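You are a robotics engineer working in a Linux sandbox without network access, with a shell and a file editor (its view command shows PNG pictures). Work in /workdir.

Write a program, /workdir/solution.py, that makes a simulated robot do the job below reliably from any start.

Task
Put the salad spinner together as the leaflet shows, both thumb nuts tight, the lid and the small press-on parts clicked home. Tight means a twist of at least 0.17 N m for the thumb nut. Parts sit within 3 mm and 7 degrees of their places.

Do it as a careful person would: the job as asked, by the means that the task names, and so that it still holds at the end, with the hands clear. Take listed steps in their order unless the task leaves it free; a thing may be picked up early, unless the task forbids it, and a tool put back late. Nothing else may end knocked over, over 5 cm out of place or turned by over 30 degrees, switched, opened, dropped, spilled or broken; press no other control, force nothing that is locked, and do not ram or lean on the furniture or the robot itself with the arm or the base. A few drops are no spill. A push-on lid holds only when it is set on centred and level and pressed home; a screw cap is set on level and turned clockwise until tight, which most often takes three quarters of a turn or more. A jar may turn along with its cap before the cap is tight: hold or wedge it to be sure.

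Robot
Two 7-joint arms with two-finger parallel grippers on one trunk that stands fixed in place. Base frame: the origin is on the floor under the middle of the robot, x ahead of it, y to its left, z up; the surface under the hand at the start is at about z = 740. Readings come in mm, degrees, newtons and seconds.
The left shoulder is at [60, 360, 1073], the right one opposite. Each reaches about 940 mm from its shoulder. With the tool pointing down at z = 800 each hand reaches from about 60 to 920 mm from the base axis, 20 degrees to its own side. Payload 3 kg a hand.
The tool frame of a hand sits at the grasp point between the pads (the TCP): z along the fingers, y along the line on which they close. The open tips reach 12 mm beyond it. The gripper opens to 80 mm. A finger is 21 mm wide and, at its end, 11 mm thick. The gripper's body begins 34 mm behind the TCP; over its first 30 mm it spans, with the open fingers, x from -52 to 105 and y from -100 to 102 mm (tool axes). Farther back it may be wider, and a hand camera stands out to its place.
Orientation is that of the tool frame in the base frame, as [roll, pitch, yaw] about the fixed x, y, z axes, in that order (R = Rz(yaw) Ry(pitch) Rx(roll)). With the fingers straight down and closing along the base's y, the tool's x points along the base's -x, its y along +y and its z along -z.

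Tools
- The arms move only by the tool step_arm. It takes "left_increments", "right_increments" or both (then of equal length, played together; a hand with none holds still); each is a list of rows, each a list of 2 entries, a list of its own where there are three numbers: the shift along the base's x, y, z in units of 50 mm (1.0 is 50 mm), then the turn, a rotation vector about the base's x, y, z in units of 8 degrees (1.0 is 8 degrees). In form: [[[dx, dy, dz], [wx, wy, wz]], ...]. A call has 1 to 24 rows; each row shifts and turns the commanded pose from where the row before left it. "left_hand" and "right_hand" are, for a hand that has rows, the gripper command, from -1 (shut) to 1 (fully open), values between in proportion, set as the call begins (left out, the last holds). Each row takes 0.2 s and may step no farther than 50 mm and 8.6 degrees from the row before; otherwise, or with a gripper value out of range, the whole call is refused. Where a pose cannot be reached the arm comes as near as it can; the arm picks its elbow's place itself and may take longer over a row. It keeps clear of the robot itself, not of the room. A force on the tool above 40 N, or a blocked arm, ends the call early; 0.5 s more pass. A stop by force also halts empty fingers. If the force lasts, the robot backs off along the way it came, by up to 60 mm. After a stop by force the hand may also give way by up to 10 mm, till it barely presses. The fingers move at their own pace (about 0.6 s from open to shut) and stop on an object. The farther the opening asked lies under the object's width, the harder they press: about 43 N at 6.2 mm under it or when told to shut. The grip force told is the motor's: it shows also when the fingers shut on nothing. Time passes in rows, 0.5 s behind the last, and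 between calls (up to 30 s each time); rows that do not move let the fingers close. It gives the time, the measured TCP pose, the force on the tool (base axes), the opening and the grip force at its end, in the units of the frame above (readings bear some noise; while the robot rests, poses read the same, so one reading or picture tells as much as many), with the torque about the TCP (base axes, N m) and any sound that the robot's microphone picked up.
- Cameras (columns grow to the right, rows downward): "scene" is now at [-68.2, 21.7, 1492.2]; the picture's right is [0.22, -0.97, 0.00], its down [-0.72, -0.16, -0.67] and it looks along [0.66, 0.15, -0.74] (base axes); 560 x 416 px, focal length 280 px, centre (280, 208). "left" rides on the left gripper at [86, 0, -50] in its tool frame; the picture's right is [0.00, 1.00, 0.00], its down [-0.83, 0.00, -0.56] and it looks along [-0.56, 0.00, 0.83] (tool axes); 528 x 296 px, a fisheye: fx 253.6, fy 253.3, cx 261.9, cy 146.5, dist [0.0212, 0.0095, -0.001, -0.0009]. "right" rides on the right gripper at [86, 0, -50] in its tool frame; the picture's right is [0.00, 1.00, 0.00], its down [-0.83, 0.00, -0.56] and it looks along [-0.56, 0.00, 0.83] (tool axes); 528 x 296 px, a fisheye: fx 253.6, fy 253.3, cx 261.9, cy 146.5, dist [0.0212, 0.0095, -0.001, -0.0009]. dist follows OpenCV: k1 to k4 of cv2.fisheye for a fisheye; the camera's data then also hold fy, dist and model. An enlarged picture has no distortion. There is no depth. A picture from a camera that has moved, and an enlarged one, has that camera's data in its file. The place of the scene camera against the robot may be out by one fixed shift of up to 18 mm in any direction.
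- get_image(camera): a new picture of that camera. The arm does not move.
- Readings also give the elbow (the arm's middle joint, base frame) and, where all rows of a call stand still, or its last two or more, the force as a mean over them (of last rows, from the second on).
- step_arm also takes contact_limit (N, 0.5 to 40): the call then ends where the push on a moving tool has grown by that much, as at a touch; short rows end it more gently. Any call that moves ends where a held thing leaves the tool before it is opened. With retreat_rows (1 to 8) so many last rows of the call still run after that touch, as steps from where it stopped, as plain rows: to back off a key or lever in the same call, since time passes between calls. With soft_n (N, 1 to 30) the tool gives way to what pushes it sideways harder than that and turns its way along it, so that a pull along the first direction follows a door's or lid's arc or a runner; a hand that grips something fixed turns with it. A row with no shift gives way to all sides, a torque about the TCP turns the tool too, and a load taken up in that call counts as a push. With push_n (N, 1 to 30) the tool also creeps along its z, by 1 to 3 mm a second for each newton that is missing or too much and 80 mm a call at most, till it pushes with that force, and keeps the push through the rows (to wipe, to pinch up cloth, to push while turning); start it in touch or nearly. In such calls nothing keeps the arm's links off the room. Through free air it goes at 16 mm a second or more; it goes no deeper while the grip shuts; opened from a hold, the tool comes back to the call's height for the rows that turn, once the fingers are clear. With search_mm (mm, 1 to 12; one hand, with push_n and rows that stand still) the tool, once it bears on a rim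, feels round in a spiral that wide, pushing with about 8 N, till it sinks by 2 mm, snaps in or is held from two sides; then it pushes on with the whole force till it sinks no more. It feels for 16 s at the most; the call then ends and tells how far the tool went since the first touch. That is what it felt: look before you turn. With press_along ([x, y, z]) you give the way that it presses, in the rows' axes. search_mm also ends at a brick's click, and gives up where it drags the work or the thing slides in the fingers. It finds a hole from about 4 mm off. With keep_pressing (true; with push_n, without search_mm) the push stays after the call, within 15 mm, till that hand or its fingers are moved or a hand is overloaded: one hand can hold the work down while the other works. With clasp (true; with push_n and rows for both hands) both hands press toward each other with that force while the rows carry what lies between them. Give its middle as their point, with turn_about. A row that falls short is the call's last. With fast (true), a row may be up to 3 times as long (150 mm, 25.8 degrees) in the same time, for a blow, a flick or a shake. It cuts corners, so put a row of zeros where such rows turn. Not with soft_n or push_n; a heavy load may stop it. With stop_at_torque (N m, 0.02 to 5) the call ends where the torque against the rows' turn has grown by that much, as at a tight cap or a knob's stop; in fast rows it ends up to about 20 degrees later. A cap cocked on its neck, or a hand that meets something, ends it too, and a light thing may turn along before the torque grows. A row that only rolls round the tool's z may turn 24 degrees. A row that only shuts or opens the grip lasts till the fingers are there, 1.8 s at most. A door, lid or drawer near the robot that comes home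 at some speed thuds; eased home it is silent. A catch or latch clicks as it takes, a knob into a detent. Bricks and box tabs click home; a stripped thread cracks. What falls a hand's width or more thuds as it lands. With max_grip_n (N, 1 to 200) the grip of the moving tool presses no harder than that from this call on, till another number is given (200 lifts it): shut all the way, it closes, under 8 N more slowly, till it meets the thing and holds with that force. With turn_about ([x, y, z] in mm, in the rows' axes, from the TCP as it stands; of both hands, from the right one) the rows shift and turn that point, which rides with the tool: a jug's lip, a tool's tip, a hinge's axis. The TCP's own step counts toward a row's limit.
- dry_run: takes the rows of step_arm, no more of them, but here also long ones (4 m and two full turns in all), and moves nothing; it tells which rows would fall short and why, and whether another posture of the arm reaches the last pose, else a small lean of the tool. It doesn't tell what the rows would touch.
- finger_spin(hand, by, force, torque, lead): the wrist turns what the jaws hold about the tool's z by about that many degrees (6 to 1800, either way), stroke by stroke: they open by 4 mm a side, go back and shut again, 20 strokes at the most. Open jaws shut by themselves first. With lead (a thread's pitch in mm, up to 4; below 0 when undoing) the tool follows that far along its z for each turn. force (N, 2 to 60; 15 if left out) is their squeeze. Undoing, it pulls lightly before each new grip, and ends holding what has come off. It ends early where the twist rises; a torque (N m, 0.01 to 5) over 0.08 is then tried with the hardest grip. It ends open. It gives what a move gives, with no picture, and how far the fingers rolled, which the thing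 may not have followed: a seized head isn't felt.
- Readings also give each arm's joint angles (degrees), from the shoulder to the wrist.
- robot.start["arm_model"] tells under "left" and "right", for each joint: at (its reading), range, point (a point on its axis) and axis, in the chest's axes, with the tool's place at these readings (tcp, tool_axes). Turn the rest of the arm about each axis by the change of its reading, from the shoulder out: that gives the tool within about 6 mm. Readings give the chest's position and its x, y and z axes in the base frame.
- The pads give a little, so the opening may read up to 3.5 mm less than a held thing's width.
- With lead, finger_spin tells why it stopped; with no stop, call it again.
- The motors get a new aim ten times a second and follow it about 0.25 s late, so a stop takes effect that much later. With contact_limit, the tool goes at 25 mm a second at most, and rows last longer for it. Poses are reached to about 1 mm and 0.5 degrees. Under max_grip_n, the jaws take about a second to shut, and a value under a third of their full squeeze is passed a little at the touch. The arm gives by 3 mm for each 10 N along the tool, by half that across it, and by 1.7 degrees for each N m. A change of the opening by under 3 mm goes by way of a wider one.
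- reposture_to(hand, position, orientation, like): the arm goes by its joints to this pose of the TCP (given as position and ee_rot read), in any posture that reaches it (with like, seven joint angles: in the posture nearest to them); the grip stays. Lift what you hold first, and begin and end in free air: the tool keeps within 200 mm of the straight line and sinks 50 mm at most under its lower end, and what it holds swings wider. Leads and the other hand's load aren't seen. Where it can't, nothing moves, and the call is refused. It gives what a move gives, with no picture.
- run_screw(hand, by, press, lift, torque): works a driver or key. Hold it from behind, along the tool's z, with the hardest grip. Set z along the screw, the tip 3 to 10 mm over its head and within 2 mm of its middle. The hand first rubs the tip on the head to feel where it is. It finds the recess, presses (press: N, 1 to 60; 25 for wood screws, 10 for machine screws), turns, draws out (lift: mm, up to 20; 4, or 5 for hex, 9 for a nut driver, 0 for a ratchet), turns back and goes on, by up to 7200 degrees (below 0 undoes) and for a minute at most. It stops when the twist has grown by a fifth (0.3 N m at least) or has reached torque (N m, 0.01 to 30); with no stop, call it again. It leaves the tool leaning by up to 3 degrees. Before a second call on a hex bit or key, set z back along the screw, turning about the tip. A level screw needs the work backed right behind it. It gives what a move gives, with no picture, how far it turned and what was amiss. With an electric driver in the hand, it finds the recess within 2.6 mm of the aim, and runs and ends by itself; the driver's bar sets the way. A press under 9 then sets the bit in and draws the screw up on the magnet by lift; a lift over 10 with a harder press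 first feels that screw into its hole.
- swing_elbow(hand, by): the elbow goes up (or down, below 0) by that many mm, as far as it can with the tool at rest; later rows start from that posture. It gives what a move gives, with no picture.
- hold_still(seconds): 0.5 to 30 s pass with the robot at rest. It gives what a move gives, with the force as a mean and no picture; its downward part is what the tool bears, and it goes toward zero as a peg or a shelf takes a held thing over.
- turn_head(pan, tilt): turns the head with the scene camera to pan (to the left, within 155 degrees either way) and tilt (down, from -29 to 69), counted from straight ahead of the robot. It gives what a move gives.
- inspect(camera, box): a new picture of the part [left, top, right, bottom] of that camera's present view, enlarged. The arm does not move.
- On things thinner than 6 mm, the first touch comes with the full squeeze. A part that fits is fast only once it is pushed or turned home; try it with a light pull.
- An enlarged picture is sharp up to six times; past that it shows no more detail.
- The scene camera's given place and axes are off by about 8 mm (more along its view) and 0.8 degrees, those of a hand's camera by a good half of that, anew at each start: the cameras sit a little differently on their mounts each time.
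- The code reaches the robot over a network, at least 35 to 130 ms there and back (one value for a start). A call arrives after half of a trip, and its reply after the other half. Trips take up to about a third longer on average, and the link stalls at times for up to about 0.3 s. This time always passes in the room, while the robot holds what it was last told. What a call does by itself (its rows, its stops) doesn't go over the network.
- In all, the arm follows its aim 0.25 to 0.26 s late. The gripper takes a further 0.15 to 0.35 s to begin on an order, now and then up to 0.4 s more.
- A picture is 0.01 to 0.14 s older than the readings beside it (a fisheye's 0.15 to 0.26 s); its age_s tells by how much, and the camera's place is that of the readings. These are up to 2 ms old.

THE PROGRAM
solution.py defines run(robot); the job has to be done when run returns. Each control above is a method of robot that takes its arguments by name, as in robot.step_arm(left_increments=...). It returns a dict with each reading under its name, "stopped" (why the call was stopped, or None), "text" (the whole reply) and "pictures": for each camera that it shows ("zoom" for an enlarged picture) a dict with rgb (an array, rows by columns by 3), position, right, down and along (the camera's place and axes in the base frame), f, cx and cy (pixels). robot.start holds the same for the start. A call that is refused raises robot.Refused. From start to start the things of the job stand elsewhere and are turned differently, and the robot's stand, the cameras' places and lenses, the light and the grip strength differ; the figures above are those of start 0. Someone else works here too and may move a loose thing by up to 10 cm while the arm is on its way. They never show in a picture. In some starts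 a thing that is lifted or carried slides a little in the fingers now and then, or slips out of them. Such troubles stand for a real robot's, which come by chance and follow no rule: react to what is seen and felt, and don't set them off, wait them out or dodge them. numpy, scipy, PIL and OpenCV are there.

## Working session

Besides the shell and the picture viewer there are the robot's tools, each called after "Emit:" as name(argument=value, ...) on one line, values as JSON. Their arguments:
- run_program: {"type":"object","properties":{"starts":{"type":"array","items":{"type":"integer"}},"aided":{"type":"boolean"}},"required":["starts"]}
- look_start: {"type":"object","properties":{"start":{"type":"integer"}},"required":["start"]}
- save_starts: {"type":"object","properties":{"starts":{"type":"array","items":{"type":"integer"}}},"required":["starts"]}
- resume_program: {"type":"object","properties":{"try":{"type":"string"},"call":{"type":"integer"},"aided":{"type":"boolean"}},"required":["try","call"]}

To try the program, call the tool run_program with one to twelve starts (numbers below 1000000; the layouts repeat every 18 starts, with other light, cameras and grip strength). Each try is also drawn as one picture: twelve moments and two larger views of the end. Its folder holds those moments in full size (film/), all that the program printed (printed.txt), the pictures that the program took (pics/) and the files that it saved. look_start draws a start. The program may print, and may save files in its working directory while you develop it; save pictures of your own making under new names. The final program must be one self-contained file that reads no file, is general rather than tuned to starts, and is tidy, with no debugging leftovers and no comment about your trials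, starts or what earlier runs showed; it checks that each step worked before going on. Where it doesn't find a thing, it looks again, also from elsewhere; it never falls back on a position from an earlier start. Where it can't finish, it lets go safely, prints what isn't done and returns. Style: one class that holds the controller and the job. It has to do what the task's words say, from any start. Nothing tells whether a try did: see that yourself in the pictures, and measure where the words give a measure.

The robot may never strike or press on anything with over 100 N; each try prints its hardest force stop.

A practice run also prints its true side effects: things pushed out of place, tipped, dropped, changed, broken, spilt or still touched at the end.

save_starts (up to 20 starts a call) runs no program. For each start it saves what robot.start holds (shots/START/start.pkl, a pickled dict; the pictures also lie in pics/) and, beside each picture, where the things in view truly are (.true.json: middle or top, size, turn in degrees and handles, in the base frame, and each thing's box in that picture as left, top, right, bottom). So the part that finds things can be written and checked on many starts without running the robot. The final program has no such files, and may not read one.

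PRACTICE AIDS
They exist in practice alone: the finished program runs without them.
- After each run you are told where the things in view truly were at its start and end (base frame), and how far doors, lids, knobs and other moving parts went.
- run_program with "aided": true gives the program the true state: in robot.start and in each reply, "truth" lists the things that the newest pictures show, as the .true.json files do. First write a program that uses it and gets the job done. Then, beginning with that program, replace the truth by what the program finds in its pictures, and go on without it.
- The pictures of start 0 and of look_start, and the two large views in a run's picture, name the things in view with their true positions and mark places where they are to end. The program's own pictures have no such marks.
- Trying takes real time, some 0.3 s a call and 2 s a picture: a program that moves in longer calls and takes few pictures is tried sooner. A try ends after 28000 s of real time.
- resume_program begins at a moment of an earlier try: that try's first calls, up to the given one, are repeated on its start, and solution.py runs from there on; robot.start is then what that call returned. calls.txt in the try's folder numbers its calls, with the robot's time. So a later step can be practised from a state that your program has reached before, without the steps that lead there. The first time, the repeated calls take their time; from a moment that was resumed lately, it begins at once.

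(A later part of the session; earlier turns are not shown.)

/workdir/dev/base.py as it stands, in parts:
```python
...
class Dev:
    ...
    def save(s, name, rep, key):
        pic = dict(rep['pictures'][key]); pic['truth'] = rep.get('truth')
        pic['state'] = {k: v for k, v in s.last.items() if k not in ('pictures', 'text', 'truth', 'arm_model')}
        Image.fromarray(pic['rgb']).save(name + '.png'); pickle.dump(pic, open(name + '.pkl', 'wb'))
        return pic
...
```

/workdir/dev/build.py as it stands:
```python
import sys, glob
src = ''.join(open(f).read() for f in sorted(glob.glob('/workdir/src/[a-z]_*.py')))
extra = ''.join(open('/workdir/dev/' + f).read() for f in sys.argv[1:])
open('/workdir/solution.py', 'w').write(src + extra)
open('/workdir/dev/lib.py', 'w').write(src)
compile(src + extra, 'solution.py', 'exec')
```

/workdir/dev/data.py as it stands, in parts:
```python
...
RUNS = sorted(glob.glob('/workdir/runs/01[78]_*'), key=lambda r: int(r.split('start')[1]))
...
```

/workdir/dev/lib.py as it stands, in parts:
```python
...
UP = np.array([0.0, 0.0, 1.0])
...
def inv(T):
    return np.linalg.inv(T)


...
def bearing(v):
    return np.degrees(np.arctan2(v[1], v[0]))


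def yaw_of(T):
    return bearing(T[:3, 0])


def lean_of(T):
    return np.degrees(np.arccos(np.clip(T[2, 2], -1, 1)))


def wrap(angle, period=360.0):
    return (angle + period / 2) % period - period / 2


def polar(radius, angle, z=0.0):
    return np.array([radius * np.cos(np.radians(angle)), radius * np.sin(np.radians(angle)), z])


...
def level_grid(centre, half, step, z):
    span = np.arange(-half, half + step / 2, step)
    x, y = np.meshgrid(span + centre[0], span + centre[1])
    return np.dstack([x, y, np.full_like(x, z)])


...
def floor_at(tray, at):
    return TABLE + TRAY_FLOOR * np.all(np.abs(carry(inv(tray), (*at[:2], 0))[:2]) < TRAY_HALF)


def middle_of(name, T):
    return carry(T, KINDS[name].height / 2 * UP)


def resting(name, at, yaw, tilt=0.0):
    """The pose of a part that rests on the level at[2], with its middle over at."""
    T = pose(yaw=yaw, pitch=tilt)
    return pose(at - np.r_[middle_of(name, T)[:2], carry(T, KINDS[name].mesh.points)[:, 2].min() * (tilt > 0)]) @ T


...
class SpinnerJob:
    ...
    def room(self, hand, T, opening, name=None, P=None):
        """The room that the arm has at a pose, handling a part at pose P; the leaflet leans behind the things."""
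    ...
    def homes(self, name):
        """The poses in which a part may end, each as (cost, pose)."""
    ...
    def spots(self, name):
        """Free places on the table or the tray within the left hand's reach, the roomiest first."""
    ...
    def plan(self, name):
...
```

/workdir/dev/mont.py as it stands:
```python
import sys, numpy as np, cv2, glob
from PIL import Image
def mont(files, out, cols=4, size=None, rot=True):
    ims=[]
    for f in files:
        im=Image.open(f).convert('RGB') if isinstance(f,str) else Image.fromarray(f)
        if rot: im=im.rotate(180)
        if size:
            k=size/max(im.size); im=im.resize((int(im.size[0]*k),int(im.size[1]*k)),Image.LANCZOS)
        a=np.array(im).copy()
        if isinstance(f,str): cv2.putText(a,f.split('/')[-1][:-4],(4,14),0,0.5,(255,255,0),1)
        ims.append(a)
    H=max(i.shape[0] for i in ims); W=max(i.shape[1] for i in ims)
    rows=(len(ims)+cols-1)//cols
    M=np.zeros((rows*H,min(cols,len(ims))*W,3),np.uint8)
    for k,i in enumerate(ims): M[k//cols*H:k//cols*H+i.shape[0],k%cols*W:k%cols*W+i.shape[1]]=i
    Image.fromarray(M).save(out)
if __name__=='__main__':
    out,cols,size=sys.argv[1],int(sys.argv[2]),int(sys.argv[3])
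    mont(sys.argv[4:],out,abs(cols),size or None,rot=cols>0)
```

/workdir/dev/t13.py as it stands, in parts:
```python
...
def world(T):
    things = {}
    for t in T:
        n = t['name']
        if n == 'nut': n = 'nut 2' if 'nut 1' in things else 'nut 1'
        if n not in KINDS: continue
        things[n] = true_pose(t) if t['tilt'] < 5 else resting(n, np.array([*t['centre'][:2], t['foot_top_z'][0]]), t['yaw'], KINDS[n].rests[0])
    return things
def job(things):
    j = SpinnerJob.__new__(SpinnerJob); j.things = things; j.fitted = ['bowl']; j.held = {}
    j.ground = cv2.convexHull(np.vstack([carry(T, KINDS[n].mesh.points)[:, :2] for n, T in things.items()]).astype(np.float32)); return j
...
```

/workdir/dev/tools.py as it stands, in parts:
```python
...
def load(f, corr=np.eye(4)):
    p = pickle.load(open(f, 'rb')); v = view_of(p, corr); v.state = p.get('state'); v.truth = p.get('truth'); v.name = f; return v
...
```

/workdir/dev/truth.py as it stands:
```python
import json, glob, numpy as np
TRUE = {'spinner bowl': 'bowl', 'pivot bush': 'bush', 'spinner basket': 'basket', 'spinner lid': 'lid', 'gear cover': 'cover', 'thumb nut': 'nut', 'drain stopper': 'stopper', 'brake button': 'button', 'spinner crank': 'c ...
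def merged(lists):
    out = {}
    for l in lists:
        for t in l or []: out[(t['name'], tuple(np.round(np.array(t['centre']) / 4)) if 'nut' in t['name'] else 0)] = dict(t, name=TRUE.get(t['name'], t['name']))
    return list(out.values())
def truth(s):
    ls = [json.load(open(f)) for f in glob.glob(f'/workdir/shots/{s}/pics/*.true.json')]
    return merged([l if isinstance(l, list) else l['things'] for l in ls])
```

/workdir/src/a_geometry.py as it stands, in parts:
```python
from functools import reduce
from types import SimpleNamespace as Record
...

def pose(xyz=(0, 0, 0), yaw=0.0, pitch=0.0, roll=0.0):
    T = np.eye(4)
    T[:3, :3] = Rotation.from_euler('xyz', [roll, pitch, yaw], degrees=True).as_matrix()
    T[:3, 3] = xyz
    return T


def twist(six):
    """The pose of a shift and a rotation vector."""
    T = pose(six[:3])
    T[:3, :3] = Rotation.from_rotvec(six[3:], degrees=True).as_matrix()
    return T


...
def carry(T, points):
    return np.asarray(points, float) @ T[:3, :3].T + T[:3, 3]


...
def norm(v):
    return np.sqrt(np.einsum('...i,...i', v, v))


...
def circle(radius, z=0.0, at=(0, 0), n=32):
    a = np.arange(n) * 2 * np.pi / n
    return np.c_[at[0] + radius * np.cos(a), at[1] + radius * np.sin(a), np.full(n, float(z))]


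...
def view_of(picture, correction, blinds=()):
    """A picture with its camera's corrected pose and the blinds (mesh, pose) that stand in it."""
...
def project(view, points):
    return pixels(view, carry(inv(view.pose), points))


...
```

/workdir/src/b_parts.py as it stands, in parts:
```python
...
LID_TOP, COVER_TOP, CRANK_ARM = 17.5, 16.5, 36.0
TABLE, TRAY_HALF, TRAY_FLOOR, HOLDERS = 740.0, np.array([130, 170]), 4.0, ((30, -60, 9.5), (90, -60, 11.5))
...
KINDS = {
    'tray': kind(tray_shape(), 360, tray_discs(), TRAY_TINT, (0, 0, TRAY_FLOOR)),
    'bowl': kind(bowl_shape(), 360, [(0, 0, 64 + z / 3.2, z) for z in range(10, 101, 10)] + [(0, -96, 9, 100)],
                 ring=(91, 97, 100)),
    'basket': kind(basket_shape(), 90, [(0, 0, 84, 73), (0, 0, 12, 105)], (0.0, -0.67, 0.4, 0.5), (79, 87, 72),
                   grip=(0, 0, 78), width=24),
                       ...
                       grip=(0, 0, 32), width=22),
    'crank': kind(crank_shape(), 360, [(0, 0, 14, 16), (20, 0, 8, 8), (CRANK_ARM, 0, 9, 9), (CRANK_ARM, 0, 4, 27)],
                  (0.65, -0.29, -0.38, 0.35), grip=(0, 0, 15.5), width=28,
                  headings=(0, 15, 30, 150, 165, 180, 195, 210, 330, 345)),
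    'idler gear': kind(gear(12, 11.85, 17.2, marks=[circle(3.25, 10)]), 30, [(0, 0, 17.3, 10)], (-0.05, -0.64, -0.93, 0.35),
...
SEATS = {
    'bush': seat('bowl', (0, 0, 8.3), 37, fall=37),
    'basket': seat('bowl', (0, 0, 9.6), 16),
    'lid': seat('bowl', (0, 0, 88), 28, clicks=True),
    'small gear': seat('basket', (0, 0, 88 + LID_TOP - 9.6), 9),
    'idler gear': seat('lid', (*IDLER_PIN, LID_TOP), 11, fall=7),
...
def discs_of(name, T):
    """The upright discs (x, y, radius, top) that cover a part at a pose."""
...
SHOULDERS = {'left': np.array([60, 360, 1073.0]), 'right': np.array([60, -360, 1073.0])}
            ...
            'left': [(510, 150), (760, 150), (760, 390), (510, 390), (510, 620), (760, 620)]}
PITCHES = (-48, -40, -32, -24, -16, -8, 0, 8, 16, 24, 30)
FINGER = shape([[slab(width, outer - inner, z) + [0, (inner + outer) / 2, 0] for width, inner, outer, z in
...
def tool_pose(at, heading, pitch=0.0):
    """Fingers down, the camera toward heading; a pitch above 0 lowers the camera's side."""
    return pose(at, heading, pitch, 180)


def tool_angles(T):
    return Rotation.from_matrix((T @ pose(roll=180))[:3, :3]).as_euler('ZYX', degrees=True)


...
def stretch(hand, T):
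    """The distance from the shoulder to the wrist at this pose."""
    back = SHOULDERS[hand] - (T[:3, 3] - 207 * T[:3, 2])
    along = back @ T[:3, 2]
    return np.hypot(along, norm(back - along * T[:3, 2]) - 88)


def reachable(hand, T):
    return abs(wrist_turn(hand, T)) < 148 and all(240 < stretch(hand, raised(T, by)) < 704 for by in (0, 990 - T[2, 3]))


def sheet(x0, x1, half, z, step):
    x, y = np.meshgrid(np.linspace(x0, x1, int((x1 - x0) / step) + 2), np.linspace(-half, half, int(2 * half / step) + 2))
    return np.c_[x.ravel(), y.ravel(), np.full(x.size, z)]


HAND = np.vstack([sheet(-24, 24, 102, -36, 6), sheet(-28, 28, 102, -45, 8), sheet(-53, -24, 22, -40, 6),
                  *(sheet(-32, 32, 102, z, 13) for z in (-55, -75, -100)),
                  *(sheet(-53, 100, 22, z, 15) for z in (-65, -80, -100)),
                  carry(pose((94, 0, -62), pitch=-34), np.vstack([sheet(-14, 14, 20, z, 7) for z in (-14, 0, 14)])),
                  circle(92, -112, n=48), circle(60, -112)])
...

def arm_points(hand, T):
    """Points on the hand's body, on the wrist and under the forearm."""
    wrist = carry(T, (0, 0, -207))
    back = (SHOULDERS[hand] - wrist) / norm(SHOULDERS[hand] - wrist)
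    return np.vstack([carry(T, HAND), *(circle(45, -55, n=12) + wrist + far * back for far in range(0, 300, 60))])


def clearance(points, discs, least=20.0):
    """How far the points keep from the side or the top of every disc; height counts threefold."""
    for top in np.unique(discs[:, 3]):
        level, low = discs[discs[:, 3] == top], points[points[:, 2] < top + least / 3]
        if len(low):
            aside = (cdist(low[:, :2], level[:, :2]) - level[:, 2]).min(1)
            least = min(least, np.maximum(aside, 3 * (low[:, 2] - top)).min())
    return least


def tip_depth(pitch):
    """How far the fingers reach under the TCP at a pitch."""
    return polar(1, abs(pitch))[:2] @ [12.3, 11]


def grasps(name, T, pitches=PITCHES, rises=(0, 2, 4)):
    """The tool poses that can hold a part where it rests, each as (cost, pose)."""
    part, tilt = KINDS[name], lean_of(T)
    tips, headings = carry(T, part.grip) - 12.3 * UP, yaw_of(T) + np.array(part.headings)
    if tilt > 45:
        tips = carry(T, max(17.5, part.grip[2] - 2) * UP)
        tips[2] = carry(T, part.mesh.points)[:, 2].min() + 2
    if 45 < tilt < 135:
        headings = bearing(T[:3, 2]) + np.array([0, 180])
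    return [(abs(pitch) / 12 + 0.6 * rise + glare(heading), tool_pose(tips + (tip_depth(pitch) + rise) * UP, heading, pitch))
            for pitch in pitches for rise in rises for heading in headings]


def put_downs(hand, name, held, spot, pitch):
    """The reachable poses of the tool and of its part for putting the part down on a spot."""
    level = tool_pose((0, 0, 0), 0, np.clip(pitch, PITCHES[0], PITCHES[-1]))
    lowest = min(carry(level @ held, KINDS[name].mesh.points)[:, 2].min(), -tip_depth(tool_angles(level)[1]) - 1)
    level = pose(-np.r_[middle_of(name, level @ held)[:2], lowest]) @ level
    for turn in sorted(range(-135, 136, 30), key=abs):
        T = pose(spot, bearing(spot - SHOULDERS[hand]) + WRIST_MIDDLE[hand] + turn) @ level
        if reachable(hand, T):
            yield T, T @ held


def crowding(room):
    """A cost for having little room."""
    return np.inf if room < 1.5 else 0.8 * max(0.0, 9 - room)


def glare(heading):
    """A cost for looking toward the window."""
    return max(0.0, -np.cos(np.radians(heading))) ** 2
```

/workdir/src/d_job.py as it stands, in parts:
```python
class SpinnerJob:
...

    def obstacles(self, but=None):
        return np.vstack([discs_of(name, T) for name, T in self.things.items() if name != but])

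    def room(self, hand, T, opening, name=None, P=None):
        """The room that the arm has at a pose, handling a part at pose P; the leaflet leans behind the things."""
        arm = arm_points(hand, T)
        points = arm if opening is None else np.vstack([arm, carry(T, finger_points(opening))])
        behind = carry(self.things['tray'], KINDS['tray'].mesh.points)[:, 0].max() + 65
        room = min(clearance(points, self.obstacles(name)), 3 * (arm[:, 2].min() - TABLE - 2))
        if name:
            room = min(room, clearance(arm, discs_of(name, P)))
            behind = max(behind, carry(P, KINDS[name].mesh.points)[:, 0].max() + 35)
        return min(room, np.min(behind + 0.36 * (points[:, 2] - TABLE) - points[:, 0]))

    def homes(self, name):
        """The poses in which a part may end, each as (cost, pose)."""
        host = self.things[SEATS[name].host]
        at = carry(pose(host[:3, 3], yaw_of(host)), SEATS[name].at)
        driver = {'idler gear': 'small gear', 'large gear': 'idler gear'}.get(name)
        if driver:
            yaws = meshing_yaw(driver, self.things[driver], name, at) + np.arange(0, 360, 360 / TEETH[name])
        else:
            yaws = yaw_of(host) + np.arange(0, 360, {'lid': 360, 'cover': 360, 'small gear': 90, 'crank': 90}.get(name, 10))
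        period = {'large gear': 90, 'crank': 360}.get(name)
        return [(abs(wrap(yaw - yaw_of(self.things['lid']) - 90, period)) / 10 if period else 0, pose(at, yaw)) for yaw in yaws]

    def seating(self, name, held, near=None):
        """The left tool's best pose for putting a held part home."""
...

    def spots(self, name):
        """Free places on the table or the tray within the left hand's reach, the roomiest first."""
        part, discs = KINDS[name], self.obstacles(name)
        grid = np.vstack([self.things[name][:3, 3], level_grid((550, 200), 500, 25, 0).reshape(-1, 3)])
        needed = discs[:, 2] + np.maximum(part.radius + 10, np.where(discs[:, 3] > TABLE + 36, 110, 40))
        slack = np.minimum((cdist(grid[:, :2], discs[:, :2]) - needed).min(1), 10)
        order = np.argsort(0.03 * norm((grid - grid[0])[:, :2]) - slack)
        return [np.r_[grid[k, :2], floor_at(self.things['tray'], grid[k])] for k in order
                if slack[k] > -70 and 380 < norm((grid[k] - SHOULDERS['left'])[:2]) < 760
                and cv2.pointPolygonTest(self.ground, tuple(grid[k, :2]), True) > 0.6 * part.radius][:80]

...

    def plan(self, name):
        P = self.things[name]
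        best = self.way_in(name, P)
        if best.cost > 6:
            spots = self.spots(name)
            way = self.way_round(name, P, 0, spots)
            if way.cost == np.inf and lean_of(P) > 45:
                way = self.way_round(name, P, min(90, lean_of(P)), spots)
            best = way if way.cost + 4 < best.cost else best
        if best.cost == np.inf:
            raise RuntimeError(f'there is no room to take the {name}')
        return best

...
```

```bash
cd /workdir && python - <<'E'
p='src/a_geometry.py'; s=open(p).read()
a=s.index("def pose("); b=s.index("def twist(")
s=s[:a]+'''def pose(xyz=(0, 0, 0), yaw=0.0, pitch=0.0, roll=0.0):
    angles = np.radians([yaw, pitch, roll])
    (a, b, c), (p, q, r) = np.cos(angles).tolist(), np.sin(angles).tolist()
    return np.array([[a * b, a * q * r - p * c, a * q * c + p * r, xyz[0]],
                     [p * b, p * q * r + a * c, p * q * c - a * r, xyz[1]],
                     [-q, b * r, b * c, xyz[2]], [0, 0, 0, 1.0]])


'''+s[b:]
open(p,'w').write(s)
p='src/b_parts.py'; s=open(p).read()
s=s.replace('''    return Rotation.from_matrix((T @ pose(roll=180))[:3, :3]).as_euler('ZYX', degrees=True)''','''    """The heading, the pitch and the roll of a tool pose."""
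    return np.degrees([np.arctan2(T[1, 0], T[0, 0]), -np.arcsin(T[2, 0]), np.arctan2(-T[2, 1], -T[2, 2])])''')
open(p,'w').write(s)
E
cd dev; export OMP_NUM_THREADS=1 OPENBLAS_NUM_THREADS=1; python build.py; cat > t14.py <<'E'
from t13 import *
import cProfile, pstats
def setup(s, upto):
    T = pickle.load(open([r for r in RUNS if r.endswith(f'start{s}')][0] + '/truth.pkl', 'rb')); j = job(world(T))
    for n in SEATS:
        if n == upto: return j
        j.things[n] = j.homes(n)[0][1]; j.fitted.append(n)
if __name__ == '__main__':
  for s, n in ((1, 'crank'), (7, 'crank'), (15, 'crank'), (3, 'cover'), (14, 'bush'), (8, 'stopper')):
    j = setup(s, n); P = j.things[n]
    o = sorted([(round(j.room(h, G, KINDS[n].width + 12, n, P), 1), h, *tool_angles(G)[:2].round().tolist()) for c, G in grasps(n, P) for h in SHOULDERS if reachable(h, G)], reverse=True)
    near = sorted((round(norm(Q[:2, 3] - P[:2, 3])), m) for m, Q in j.things.items())[1:4]
    print(s, n, len(o), o[:4], near, 'spots', len(j.spots(n)))
  j = setup(1, 'cap'); pr = cProfile.Profile(); pr.enable(); j.plan('cap'); pr.disable(); pstats.Stats(pr).sort_stats('cumtime').print_stats(12)
E
python t14.py 2>&1 | sed 's/np.float64//g' | cut -c1-260 | grep -v '^$'
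```

```text
1 crank 78 [((-38.0), 'left', 2.0, -24.0), ((-38.0), 'left', -178.0, 24.0), ((-41.0), 'left', 2.0, -24.0), ((-41.0), 'left', -178.0, 24.0)] [(134, 'nut 1'), (169, 'basket'), (169, 'bowl')] spots 80
7 crank 66 [((-10.1), 'left', 20.0, -16.0), ((-10.1), 'left', 20.0, -16.0), ((-10.1), 'left', 20.0, -16.0), ((-10.1), 'left', -160.0, 16.0)] [(160, 'idler gear'), (174, 'large gear'), (185, 'basket')] spots 80
15 crank 58 [((0.1), 'left', 47.0, -16.0), ((0.1), 'left', -133.0, 16.0), ((-0.6), 'left', 47.0, -16.0), ((-0.6), 'left', -133.0, 16.0)] [(160, 'grip'), (188, 'idler gear'), (202, 'nut 1')] spots 80
3 cover 513 [(20.0, 'right', 166.0, 30.0), (20.0, 'right', 166.0, 30.0), (20.0, 'right', 166.0, 30.0), (20.0, 'right', 166.0, 24.0)] [(109, 'tray'), (165, 'button'), (181, 'stopper')] spots 80
14 bush 370 [((-3.7), 'left', -15.0, 0.0), ((-3.7), 'left', -15.0, 0.0), ((-3.7), 'left', -15.0, 0.0), ((-6.7), 'left', -30.0, 0.0)] [(145, 'bowl'), (181, 'idler gear'), (243, 'button')] spots 80
8 stopper 66 [((-2.4), 'right', 9.0, 0.0), ((-2.4), 'right', 9.0, 0.0), ((-2.4), 'right', 9.0, 0.0), ((-2.4), 'right', 9.0, -16.0)] [(147, 'cap'), (167, 'tray'), (357, 'grip')] spots 80
         2856439 function calls in 12.407 seconds
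   Ordered by: cumulative time
   List reduced from 157 to 12 due to restriction <12>
   ncalls  tottime  percall  cumtime  percall filename:lineno(function)
        1    0.000    0.000   12.407   12.407 /workdir/dev/lib.py:1124(plan)
     1290    0.074    0.000   12.033    0.009 /workdir/dev/lib.py:1043(room)
        1    0.038    0.038   11.889   11.889 /workdir/dev/lib.py:1102(way_round)
     2581    3.260    0.001    8.063    0.003 /workdir/dev/lib.py:566(clearance)
    40317    2.995    0.000    2.995    0.000 {built-in method scipy.spatial._distance_pybind.cdist_euclidean}
    20670    0.319    0.000    1.751    0.000 /workdir/dev/lib.py:485(discs_of)
     1292    0.027    0.000    1.602    0.001 /workdir/dev/lib.py:1040(obstacles)
    81924    0.084    0.000    1.318    0.000 {method 'min' of 'numpy.ndarray' objects}
     1290    0.081    0.000    1.234    0.001 /workdir/dev/lib.py:553(finger_points)
```

```bash
cd /workdir && ls runs/005_start0 runs/006_start0 runs/016_start0/film | tr '\n' ' '; cd dev; python - <<'E'
import pickle,glob,cv2,numpy as np
from mont import mont
fs=sorted(glob.glob('/workdir/runs/00[56]_start0/hand*.pkl')+glob.glob('/workdir/runs/00[56]_start0/fing*.pkl')); print(fs)
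mont([cv2.resize(pickle.load(open(f,'rb'))['rgb'],(420,420)) for f in fs[:8]],'/workdir/v/m.png',4,rot=False)
E
```

```text
runs/005_start0: bush0.pkl bush0.png bush1.pkl bush1.png button0.pkl button0.png button1.pkl button1.png calls.txt cap0.pkl cap0.png cap1.pkl cap1.png cover0.pkl cover0.png cover1.pkl cover1.png crank0.pkl crank0.png crank1.pkl crank1.png film film.png grip0.pkl grip0.png grip1.pkl grip1.png hand0.pkl hand0.png hand1.pkl hand1.png hand2.pkl hand2.png hand3.pkl hand3.png idler0.pkl idler0.png idler1.pkl idler1.png large0.pkl large0.png large1.pkl large1.png nut0.pkl nut0.png nut1.pkl nut1.png pics printed.txt small0.pkl small0.png small1.pkl small1.png solution.py stop0.pkl stop0.png stop1.pkl stop1.png tray0.pkl tray0.png tray1.pkl tray1.png  runs/006_start0: calls.txt cover0.pkl cover0.png cover1.pkl cover1.png cover2.pkl cover2.png cover3.pkl cover3.png cover4.pkl cover4.png film film.png fing0.pkl fing0.png fing1.pkl fing1.png fing2.pkl fing2.png lid0.pkl lid0.png lid1.pkl lid1.png lid2.pkl lid2.png lid3.pkl lid3.png lid4.pkl lid4.png lid5.pkl lid5.png pics printed.txt solution.py  runs/016_start0/film: 00_107s.png 01_114s.png 02_131s.png 03_138s.png 04_154s.png 05_162s.png 06_180s.png 07_190s.png 08_212s.png 09_224s.png 10_251s.png 11_255s.png ['/workdir/runs/005_start0/hand0.pkl', '/workdir/runs/005_start0/hand1.pkl', '/workdir/runs/005_start0/hand2.pkl', '/workdir/runs/005_start0/hand3.pkl', '/workdir/runs/006_start0/fing0.pkl', '/workdir/runs/006_start0/fing1.pkl', '/workdir/runs/006_start0/fing2.pkl']
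```

View /workdir/v/m.png

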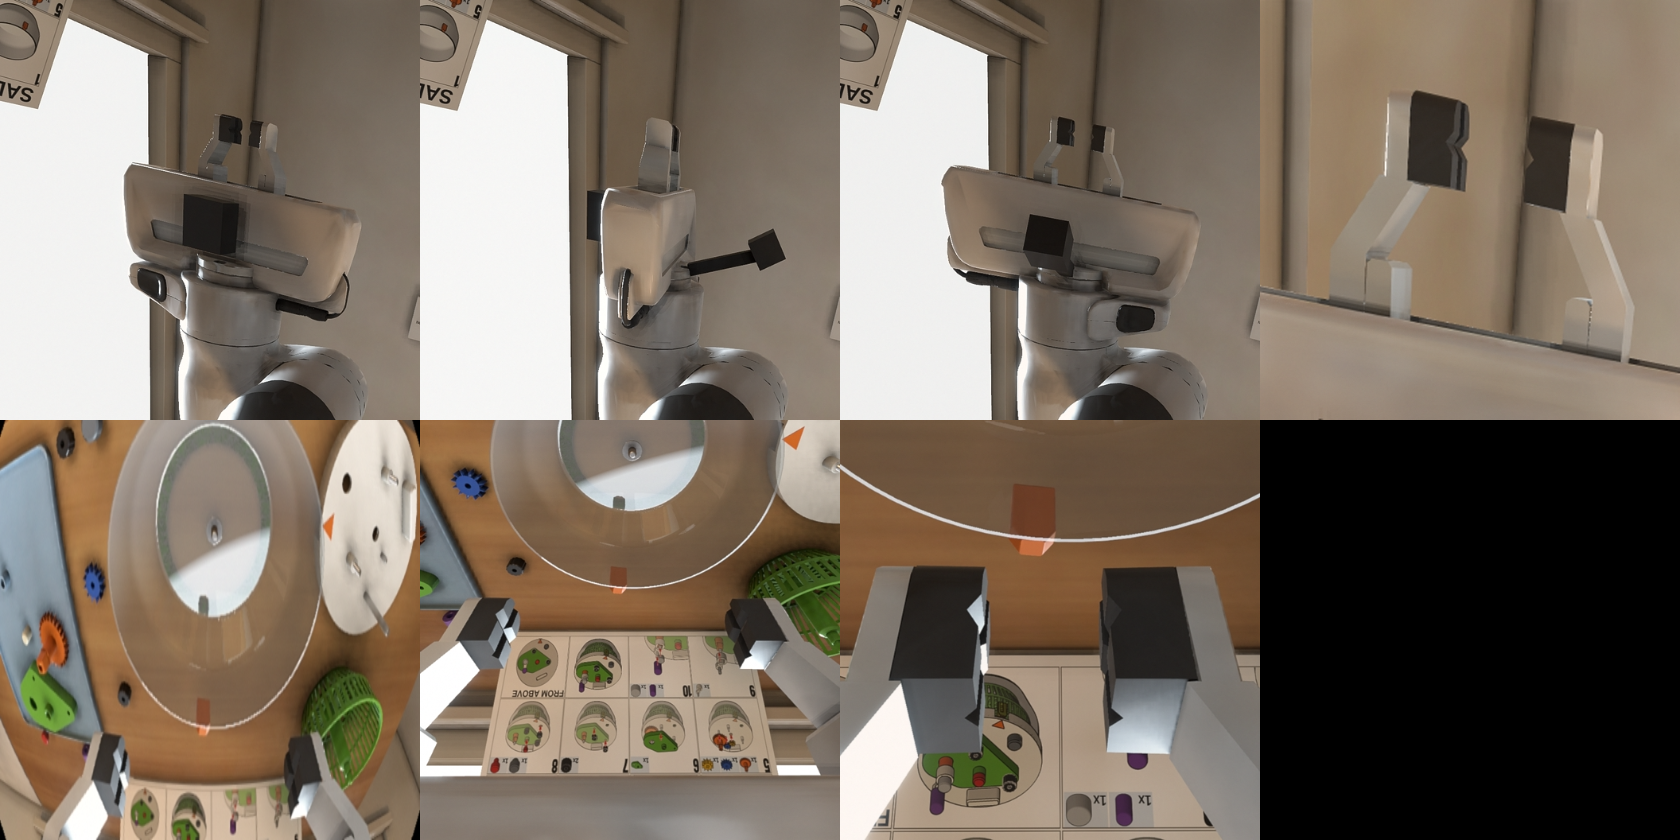

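```bash
cd /workdir && python - <<'E'
p='src/b_parts.py'; s=open(p).read()
a=s.index("HAND = np.vstack"); b=s.index("def arm_points")
s=s[:a]+'''HAND = np.vstack([sheet(-24, 24, 102, -36, 6), sheet(-53, -24, 22, -40, 7), sheet(-53, -24, 22, -60, 15),
                  sheet(-53, 80, 22, -82, 15), *(sheet(-32, 32, 102, z, 16) for z in (-52, -75, -100)),
                  carry(pose((94, 0, -62), pitch=-34), np.vstack([sheet(-14, 14, 15, z, 8) for z in (-14, 0, 14)])),
                  sheet(-20, 20, 95, -130, 16), *(circle(47, z, n=20) for z in (-112, -135, -160))])


@cache
def finger_points(opening):
    one = np.vstack([sheet(-11, 11, thick / 2, z, 6) + [0, (opening + thick) / 2, 0]
                     for thick, z in ((13, 12.3), (14, 2), (15, -10), (21, -23), (28, -36))])
    return np.vstack([one, one * [1, -1, 1]])


'''+s[b:]
a=s.index("def arm_points"); b=s.index("def tip_depth")
s=s[:a]+'''def arm_points(hand, T):
    """Points on the hand's body, on the wrist and under the forearm."""
    wrist = carry(T, (0, 0, -207))
    back = (SHOULDERS[hand] - wrist) / norm(SHOULDERS[hand] - wrist)
    under = wrist + np.outer(np.arange(0, 300, 50), back)[:, None] + circle(42, -55, n=12)
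    return np.vstack([carry(T, HAND), under.reshape(-1, 3)])


def clearance(points, discs, enough=12.0):
    """How far the points keep from the side or the top of every disc; height counts threefold."""
    least, most = points.min(0), points.max(0)
    outside = norm(discs[:, :2] - np.clip(discs[:, :2], least[:2], most[:2])) - discs[:, 2]
    discs = discs[(outside < enough) & (discs[:, 3] > least[2] - enough / 3)]
    points = points[points[:, 2] < discs[:, 3].max(initial=0) + enough / 3]
    aside = cdist(points[:, :2], discs[:, :2]) - discs[:, 2]
    return np.maximum(aside, 3 * (points[:, 2:] - discs[:, 3])).min(initial=enough)


'''+s[b:]
open(p,'w').write(s)
p='src/a_geometry.py'; s=open(p).read()
s=s.replace("from functools import reduce","from functools import cache, reduce")
open(p,'w').write(s)
E
cd dev; python build.py; python - <<'E'
from data import *
ims=[]
for k in (0,1,2):
    p=pickle.load(open(f'/workdir/runs/005_start0/hand{k}.pkl','rb')); s=p['state']
    for h,o in (('right','left'),('left','right')):
        T=pose(s[o+'_position'],*s[o+'_ee_rot'][::-1]); Th=pose(s[h+'_position'],*s[h+'_ee_rot'][::-1])
        if norm(np.array(p['position'])-Th[:3,3])<130: break
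    v=view_of(p,pickle.load(open(f'cal_{h}0.pkl','rb'))); im=cv2.resize(v.rgb,None,fx=1.3,fy=1.3)
    for u in project(v,arm_points(o,T))*1.3: cv2.circle(im,tuple(map(int,u)),1,(0,255,255),-1)
    ims.append(im[100:,:600])
from PIL import Image; Image.fromarray(np.hstack(ims)).save('/workdir/v/m.png')
E
```

```text
(no output)
```

View /workdir/v/m.png

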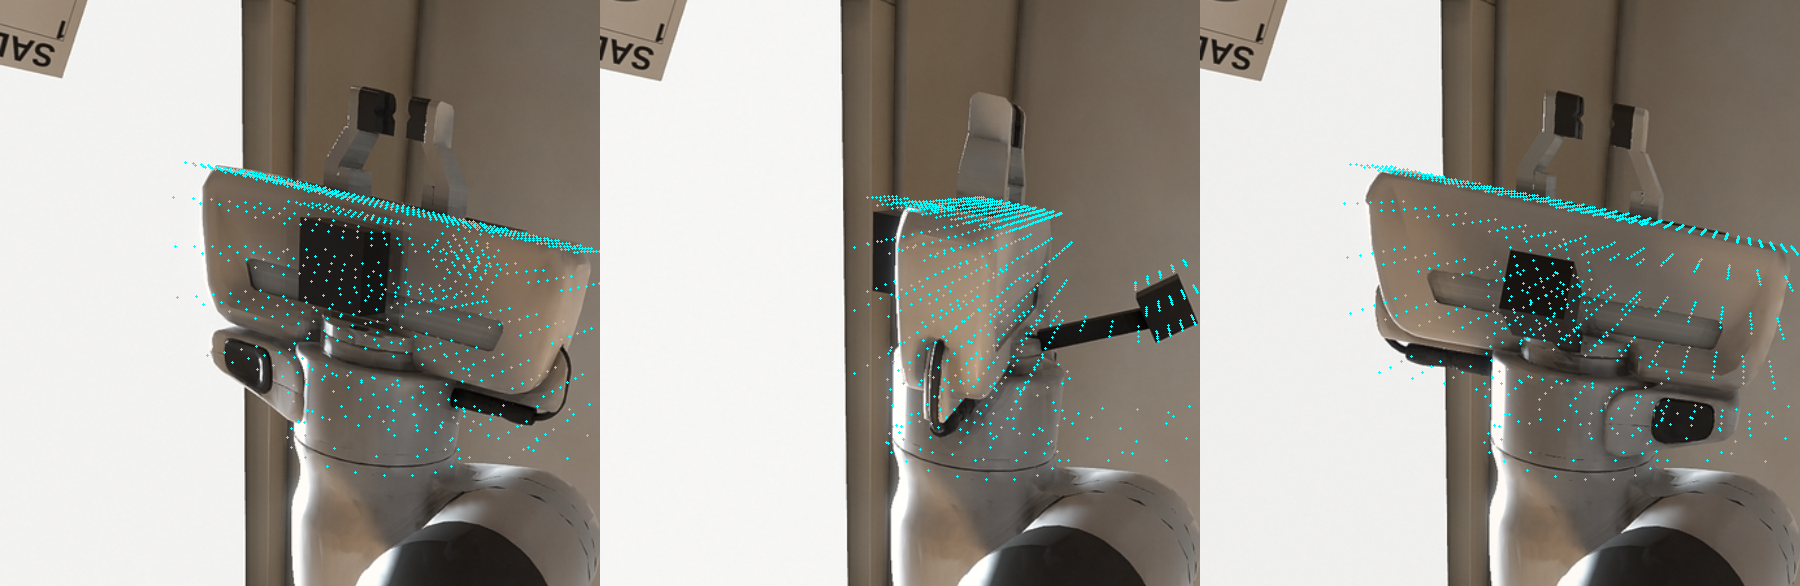

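```bash
cd /workdir && python - <<'E'
p='src/b_parts.py'; s=open(p).read()
a=s.index("def grasps("); b=s.index("def put_downs(")
s=s[:a]+'''def grasps(name, P, pitches=PITCHES, offsets=OFFSETS):
    """The ways to hold a part where it rests, the plainest first; an offset is a shift (ahead, up) of the tool."""
    part, tilt, points = KINDS[name], lean_of(P), carry(P, KINDS[name].mesh.points)
    tips = carry(P, part.grip) - 12.3 * UP
    if tilt > 45:
        tips = np.r_[carry(P, max(17.5, part.grip[2] - 2) * UP)[:2], points[:, 2].min() + 2]
    holds = [(tips, heading, part.width) for heading in yaw_of(P) + np.array(part.headings)]
    if 45 < tilt < 135:
        along = bearing(P[:3, 2])
        holds = [(tips, along + turn, part.width) for turn in (0, 180)]
        holds += [(np.r_[middle_of(name, P)[:2], tips[2]], along + turn, np.ptp(points @ polar(1, along))) for turn in (90, 270)]
    options = [Record(cost=abs(pitch) / 12 + 0.5 * up + 0.8 * abs(ahead) + glare(heading), width=width,
                      tool=tool_pose(at + polar(ahead, heading, tip_depth(pitch) + up), heading, pitch))
               for pitch in pitches for ahead, up in offsets for at, heading, width in holds]
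    return sorted(options, key=lambda option: option.cost)


'''+s[b:]
s=s.replace("PITCHES = (","OFFSETS = ((0, 0), (0, 2), (0, 4), (0, 6.5), (4, 0), (-4, 0))\nPITCHES = (",1)
s=s.replace('''grip=(0, 0, 15.5), width=28,
                  headings=(0, 15, 30, 150, 165, 180, 195, 210, 330, 345)),''','''grip=(0, 0, 15.5), width=28),''')
s=s.replace("(20, 0, 8, 8), (CRANK_ARM, 0, 9, 9)","(16, 0, 7, 8), (24, 0, 7, 8), (CRANK_ARM, 0, 9, 9)")
s=s.replace("(0, 0, 64 + z / 3.2, z) for z in range(10, 101, 10)] + [(0, -96, 9, 100)]","(0, 0, 64 + 0.3 * z, z) for z in range(10, 101, 10)] + [(0, -95, 9, 100)]")
open(p,'w').write(s)
p='src/d_job.py'; s=open(p).read()
a=s.index("    def obstacles("); b=s.index("    def homes(")
s=s[:a]+'''    def obstacles(self, but=None):
        return np.vstack([discs_of(name, T) for name, T in self.things.items() if name != but])

    def room(self, hand, T, opening, name=None, P=None, others=None):
        """The room that the arm has at a pose, handling a part at pose P; the leaflet leans behind the things."""
        others = self.obstacles(name) if others is None else others
        arm, tips = arm_points(hand, T), carry(T, finger_points(opening) if opening else [-36 * UP])
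        behind, room = self.things['tray'][0, 3] + TRAY_HALF[0] + 68, 3 * (arm[:, 2].min() - TABLE - 2)
        if name:
            own = discs_of(name, P)
            aside = own[norm(own[:, :2] - T[:2, 3]) > own[:, 2] + 7]
            room = min(room, clearance(arm, own), clearance(tips, aside))
            behind = max(behind, np.max(own[:, 0] + own[:, 2]) + 35)
        room = min(room, np.min(behind + 0.36 * (arm[:, 2] - TABLE) - arm[:, 0]))
        return min(room, clearance(arm, others), clearance(tips, others))

'''+s[b:]
a=s.index("    def spots("); b=s.index("    def plan(")
s=s[:a]+'''    def spots(self, hand, name, P):
        """Free places on the table or the tray within a hand's reach and the left one's, the roomiest first."""
        part, discs = KINDS[name], self.obstacles(name)
        grid = np.vstack([P[:3, 3], level_grid((550, 200), 500, 20, 0).reshape(-1, 3)])
        needed = discs[:, 2] + np.maximum(min(part.radius, 70) + 10, np.where(discs[:, 3] > TABLE + 36, 110, 40))
        slack = np.minimum((cdist(grid[:, :2], discs[:, :2]) - needed).min(1), 10)
        fits = (slack > -60) & (norm((grid - SHOULDERS[hand])[:, :2]) < 780)
        fits &= np.abs(norm((grid - SHOULDERS['left'])[:, :2]) - 570) < (190 if part.radius < 60 else 290)
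        order = np.argsort(0.03 * norm((grid - grid[0])[:, :2]) - slack)
        return [np.r_[grid[k, :2], floor_at(self.things['tray'], grid[k])] for k in order[fits[order]]
                if cv2.pointPolygonTest(self.ground, tuple(grid[k, :2]), True) > 0.6 * part.radius][:60]

    def way_in(self, name, P):
        """The best grasp with which the left hand can take a standing part from pose P straight to its home."""
        best, others = Record(cost=np.inf), self.obstacles(name)
        offsets = {'bush': [(0, 6)], 'idler gear': OFFSETS[:2]}.get(name, OFFSETS[:4 if name == 'crank' else 3])
        for way in grasps(name, P, PITCHES if KINDS[name].radius > 60 else (0,), offsets) if lean_of(P) < 20 else ():
            if way.cost < best.cost and reachable('left', way.tool):
                way.cost += crowding(self.room('left', way.tool, way.width + 10, name, P, others))
                if way.cost < best.cost and self.seating(name, inv(way.tool) @ P).cost < np.inf:
                    best, way.hand, way.rest = way, 'left', None
        return best

    def way_round(self, name, P, tilt):
        """The best grasp with which a hand can put a part down at a tilt, where it is easier to take."""
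        options, others, tried = [], self.obstacles(name), set()
        for way in grasps(name, P):
            axis, pitch = way.tool[:3, :3].T @ P[:3, 2], tool_angles(way.tool)[1]
            if abs(tilt - lean_of(P)) > 20:
                upright = np.degrees(np.arctan2(-axis[0], -axis[2]))
                pitch = min(wrap(upright + tilt), wrap(upright - tilt), key=abs) if abs(axis[1]) < 0.3 else 180
            lean = abs(pitch - np.clip(pitch, PITCHES[0], PITCHES[-1]))
            for hand in SHOULDERS:
                if lean < 21 and reachable(hand, way.tool) and sum(option.cost < way.cost + 1 for option in options) < 12:
                    cost = way.cost + lean / 2 + crowding(self.room(hand, way.tool, way.width + 10, name, P, others))
                    options += [Record(**{**vars(way), 'cost': cost}, hand=hand, pitch=pitch)] * (cost < np.inf)
        spots = {hand: self.spots(hand, name, P) for hand in SHOULDERS}
        for way in sorted(options, key=lambda option: option.cost)[:12]:
            for spot in spots[way.hand][:12 if tilt else None]:
                for way.release, Q in put_downs(way.hand, name, inv(way.tool) @ P, spot, way.pitch):
                    yaw = bearing(Q[:3, 2]) if tilt else yaw_of(Q) * bool(KINDS[name].period)
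                    way.rest, key = resting(name, spot, yaw, tilt) if tilt else pose(spot, yaw), (*spot, yaw // 15)
                    if key not in tried and clearance(carry(Q, KINDS[name].mesh.points), others) > 8 \\
                            and self.room(way.hand, way.release, way.width + 14, name, Q, others) > 4:
                        tried.add(key)
                        if (self.way_round(name, way.rest, 0) if tilt else self.way_in(name, way.rest)).cost < 6 + 10 * bool(tilt):
                            return way
        return Record(cost=np.inf)

'''+s[b:]
s=s.replace('''            spots = self.spots(name)
            way = self.way_round(name, P, 0, spots)''','''            way = self.way_round(name, P, 0)''').replace("min(90, lean_of(P)), spots)","min(90, lean_of(P)))")
open(p,'w').write(s)
p='dev/t13.py'; s=open(p).read()
s=s.replace("w.grasp","w.tool")
open(p,'w').write(s)
E
cd dev; export OMP_NUM_THREADS=1 OPENBLAS_NUM_THREADS=1; python build.py && timeout 500 python -W ignore t13.py 0
```

```text
multiprocessing.pool.RemoteTraceback: 
"""
Traceback (most recent call last):
  File "/workdir/dev/t13.py", line 27, in one
    try: w = j.plan(n)
             ~~~~~~^^^
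  File "/workdir/dev/lib.py", line 1139, in plan
    way = self.way_round(name, P, 0)
  File "/workdir/dev/lib.py", line 1121, in way_round
    options += [Record(**{**vars(way), 'cost': cost}, hand=hand, pitch=pitch)] * (cost < np.inf)
               ~~~~~~~~~~~~~~~~~~~~~~~~~~~~~~~~~~~~~~~~~~~~~~~~~~~~~~~~~~~~~~~~^~~~~~~~~~~~~~~~~
TypeError: can't multiply sequence by non-int of type 'numpy.bool'
"""

The above exception was the direct cause of the following exception:

Traceback (most recent call last):
  File "/workdir/dev/t13.py", line 39, in <module>
    for r in Pool(2).imap(one, [(s, int(sys.argv[1])) for s in range(18)]): print(r, flush=True)
             ~~~~~~~~~~~~^^^^^^^^^^^^^^^^^^^^^^^^^^^^^^^^^^^^^^^^^^^^^^^^^
TypeError: can't multiply sequence by non-int of type 'numpy.bool'
```

```bash
cd /workdir && python - <<'E'
p='src/d_job.py'; s=open(p).read()
s=s.replace("""                    options += [Record(**{**vars(way), 'cost': cost}, hand=hand, pitch=pitch)] * (cost < np.inf)
""","""                    if cost < np.inf:
                        options.append(Record(cost=cost, tool=way.tool, width=way.width, hand=hand, pitch=pitch))
""")
open(p,'w').write(s)
E
cd dev; export OMP_NUM_THREADS=1 OPENBLAS_NUM_THREADS=1; python build.py && timeout 500 python -W ignore t13.py 0 2>&1 | tail -20
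```

```text
0 <bush 0.0 h-170> <basket 0.0 h-95> <lid 0.1 h24> small gear:r0 <small gear 4.4 h-2> <idler gear 4.3 h-59> <large gear 0.4 h-34> cover=>16(1) <cover 0.0 h-180> <nut 1 0.4 h5> <nut 2 0.4 h-25> button:r8 <button 4.3 h0> <stopper 0.7 h-105> <crank 3.4 h86> <cap 0.0 h-95> grip:l-40L grip:l30L(11) <grip 0.0 h-94> 2s
1 bush=>0(6) basket=>-24(2) idler gear:r24 large gear:r0 cover=>24(2) nut 1:r-32 button:r0 FAIL crank [863. 118. 740. -13.   0.   0.] 1s cap:l-24 grip:r0 7s
2 basket=>-8(1) small gear:r0 idler gear:l-8 cover=>-40(4) nut 2:r0 stopper:r0 crank:r0 cap=>0(5) 3s
3 basket=>-8(1) small gear:r0 idler gear:l8 large gear:r0 cover:r0 cover=>-32(4) nut 1:r0 button:r0 stopper:r0 cap:r0 3s
4 basket=>-8(1) idler gear:r0 cover=>-16(1) nut 1:l-32 stopper:r0 4s
5 bush:l16 basket=>-8(1) idler gear:r0 nut 1:r0 nut 2:l30 stopper:r0 crank=>0(7) 5s
6 basket=>-8(1) lid=>16(5) small gear:l24 large gear:r0 cover=>8(1) nut 1:r-24 nut 2:l-48(8) crank:l-40 6s
7 bush:l16 basket=>-24(2) small gear:r24 idler gear:l-32 FAIL large gear [828. 248. 740. -78.   0.   0.] 1s cover=>30(3) nut 1:r0 nut 2:r0 FAIL crank [ 843.  168.  740. -130.    0.    0.] 1s grip:r0 8s
8 bush:l-24 basket=>-8(1) small gear:r0 idler gear:r0 cover=>30(4) nut 2:r0 stopper:r0L stopper:r16L crank:l-32 cap:r0 grip:r-24 6s
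9 bush:r8 basket=>-16(1) small gear:r0 cover=>8(1) FAIL nut 1 [735. 237. 740. -80.   0.   0.] 2s grip:l-24 3s
10 bush:l16 idler gear:l-24 large gear:l-8 cover=>-16(1) nut 2:l-24 stopper:r0 crank:r-32 cap:r0 grip:r0 9s
11 large gear:r-16 cover=>8(1) button:r0 stopper:r0 grip:r0 2s
12 bush:r0 basket=>-8(1) idler gear:l-16 large gear:r0 cover=>16(2) nut 2:l-24 button:r0 crank=>0(8) grip:r0 5s
13 bush=>0(6) nut 1:l16 nut 2:r8 stopper:r16 5s
14 FAIL bush [ 792.  100.  740. -165.    0.    0.] 1s basket=>-8(1) idler gear:r30 cover=>30(4) nut 1:r0 crank:r0 cap:l-24 grip:r-32 7s
15 basket=>30(3) small gear:r-8 cover=>24(2) nut 1:r0 stopper:l-48 crank:l-32 grip:l16 5s
16 bush:l-8 idler gear:r0 cover=>8(1) nut 1:l16 nut 2:r8 cap:r0 grip:r0 5s
17 basket=>-24(2) grip:r0 1s
```

```bash
cd /workdir/dev; cat > t14.py <<'E'
from t13 import *
def setup(s, upto):
    T = pickle.load(open([r for r in RUNS if r.endswith(f'start{s}')][0] + '/truth.pkl', 'rb')); j = job(world(T))
    for n in SEATS:
        if n == upto: return j
        j.things[n] = j.homes(n)[0][1]; j.fitted.append(n)
def parts(j, h, w, n, P):
    T = w.tool; arm = arm_points(h, T); o = j.obstacles(n); own = discs_of(n, P)
    behind = max(j.things['tray'][0, 3] + 198, np.max(own[:, 0] + own[:, 2]) + 35)
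    return np.round([3 * (arm[:, 2].min() - 742), np.min(behind + 0.36 * (arm[:, 2] - TABLE) - arm[:, 0]), clearance(arm[:len(HAND)], o), clearance(arm[len(HAND):], o), clearance(carry(T, finger_points(w.width + 10)), o), stretch(h, T)]).astype(int).tolist()
if __name__ == '__main__':
  for s, n in ((1, 'crank'), (7, 'large gear'), (7, 'crank'), (9, 'nut 1'), (14, 'bush')):
   for upto in (n, 'bush'):
    j = setup(s, upto); P = j.things[n]
    o = sorted([(round(float(j.room(h, w.tool, w.width + 10, n, P)), 1), h, *tool_angles(w.tool)[:2].round().tolist(), parts(j, h, w, n, P)) for w in grasps(n, P, PITCHES, [(0, 0), (4, 0), (-4, 0)]) for h in SHOULDERS if reachable(h, w.tool)], reverse=True)
    print(s, n, upto, P[:2, 3], 'bowl', j.things['bowl'][:2, 3], round(norm(P[:2, 3] - j.things['bowl'][:2, 3])), len(o), o[:1], o[6:7])
E
export OMP_NUM_THREADS=1 OPENBLAS_NUM_THREADS=1; python -W ignore t14.py
```

```text
1 crank crank [862.9  118.49] bowl [725.38 216.62] 169 86 [(-10.3, 'left', -28.0, -24.0, [96, 40, -10, 12, 12, 698])] [(-22.1, 'left', -13.0, -32.0, [70, 52, -22, -2, 12, 684])]
1 crank bush [862.9  118.49] bowl [725.38 216.62] 169 86 [(-4.3, 'left', -28.0, -24.0, [96, 40, -4, 12, 12, 698])] [(-15.7, 'left', 2.0, -24.0, [96, 38, -16, 12, 12, 700])]
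7 large gear large gear [828. 248.] bowl [670.4  235.92] 158 353 [(-0.1, 'left', -3.0, -8.0, [191, 1, 0, 12, 12, 673])] [(-4.1, 'left', -3.0, -8.0, [191, 5, -4, 12, 12, 669])]
7 large gear bush [828. 248.] bowl [670.4  235.92] 158 353 [(3.2, 'left', 27.0, -8.0, [191, 6, 3, 12, 12, 677])] [(0.7, 'left', 12.0, -8.0, [191, 1, 6, 12, 12, 674])]
7 crank crank [842.96 167.87] bowl [670.4  235.92] 185 181 [(1.6, 'left', -10.0, -24.0, [96, 8, 2, 8, 12, 665])] [(-2.9, 'left', -25.0, -24.0, [96, 10, 1, 12, 12, 666])]
7 crank bush [842.96 167.87] bowl [670.4  235.92] 185 181 [(2.1, 'left', 5.0, -24.0, [96, 12, 2, 12, 12, 665])] [(-2.3, 'left', 5.0, -16.0, [120, -2, 4, 12, 12, 682])]
9 nut 1 nut 1 [735. 237.] bowl [598.4  253.85] 138 582 [(-2.4, 'left', -5.0, 16.0, [90, -2, -2, 12, 12, 665])] [(-4.7, 'left', 25.0, 24.0, [48, -1, -5, 12, 7, 677])]
9 nut 1 bush [735. 237.] bowl [598.4  253.85] 138 582 [(1.5, 'left', 130.0, -32.0, [70, 12, 1, 12, 10, 699])] [(-1.8, 'left', 25.0, 16.0, [90, 4, -2, 12, 12, 655])]
14 bush bush [792. 100.] bowl [653.46 141.63] 145 373 [(-13.9, 'left', -30.0, -8.0, [143, -14, -12, 12, 12, 676])] [(-17.2, 'left', -15.0, -8.0, [143, -13, -17, 12, 12, 668])]
14 bush bush [792. 100.] bowl [653.46 141.63] 145 373 [(-13.9, 'left', -30.0, -8.0, [143, -14, -12, 12, 12, 676])] [(-17.2, 'left', -15.0, -8.0, [143, -13, -17, 12, 12, 668])]
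```

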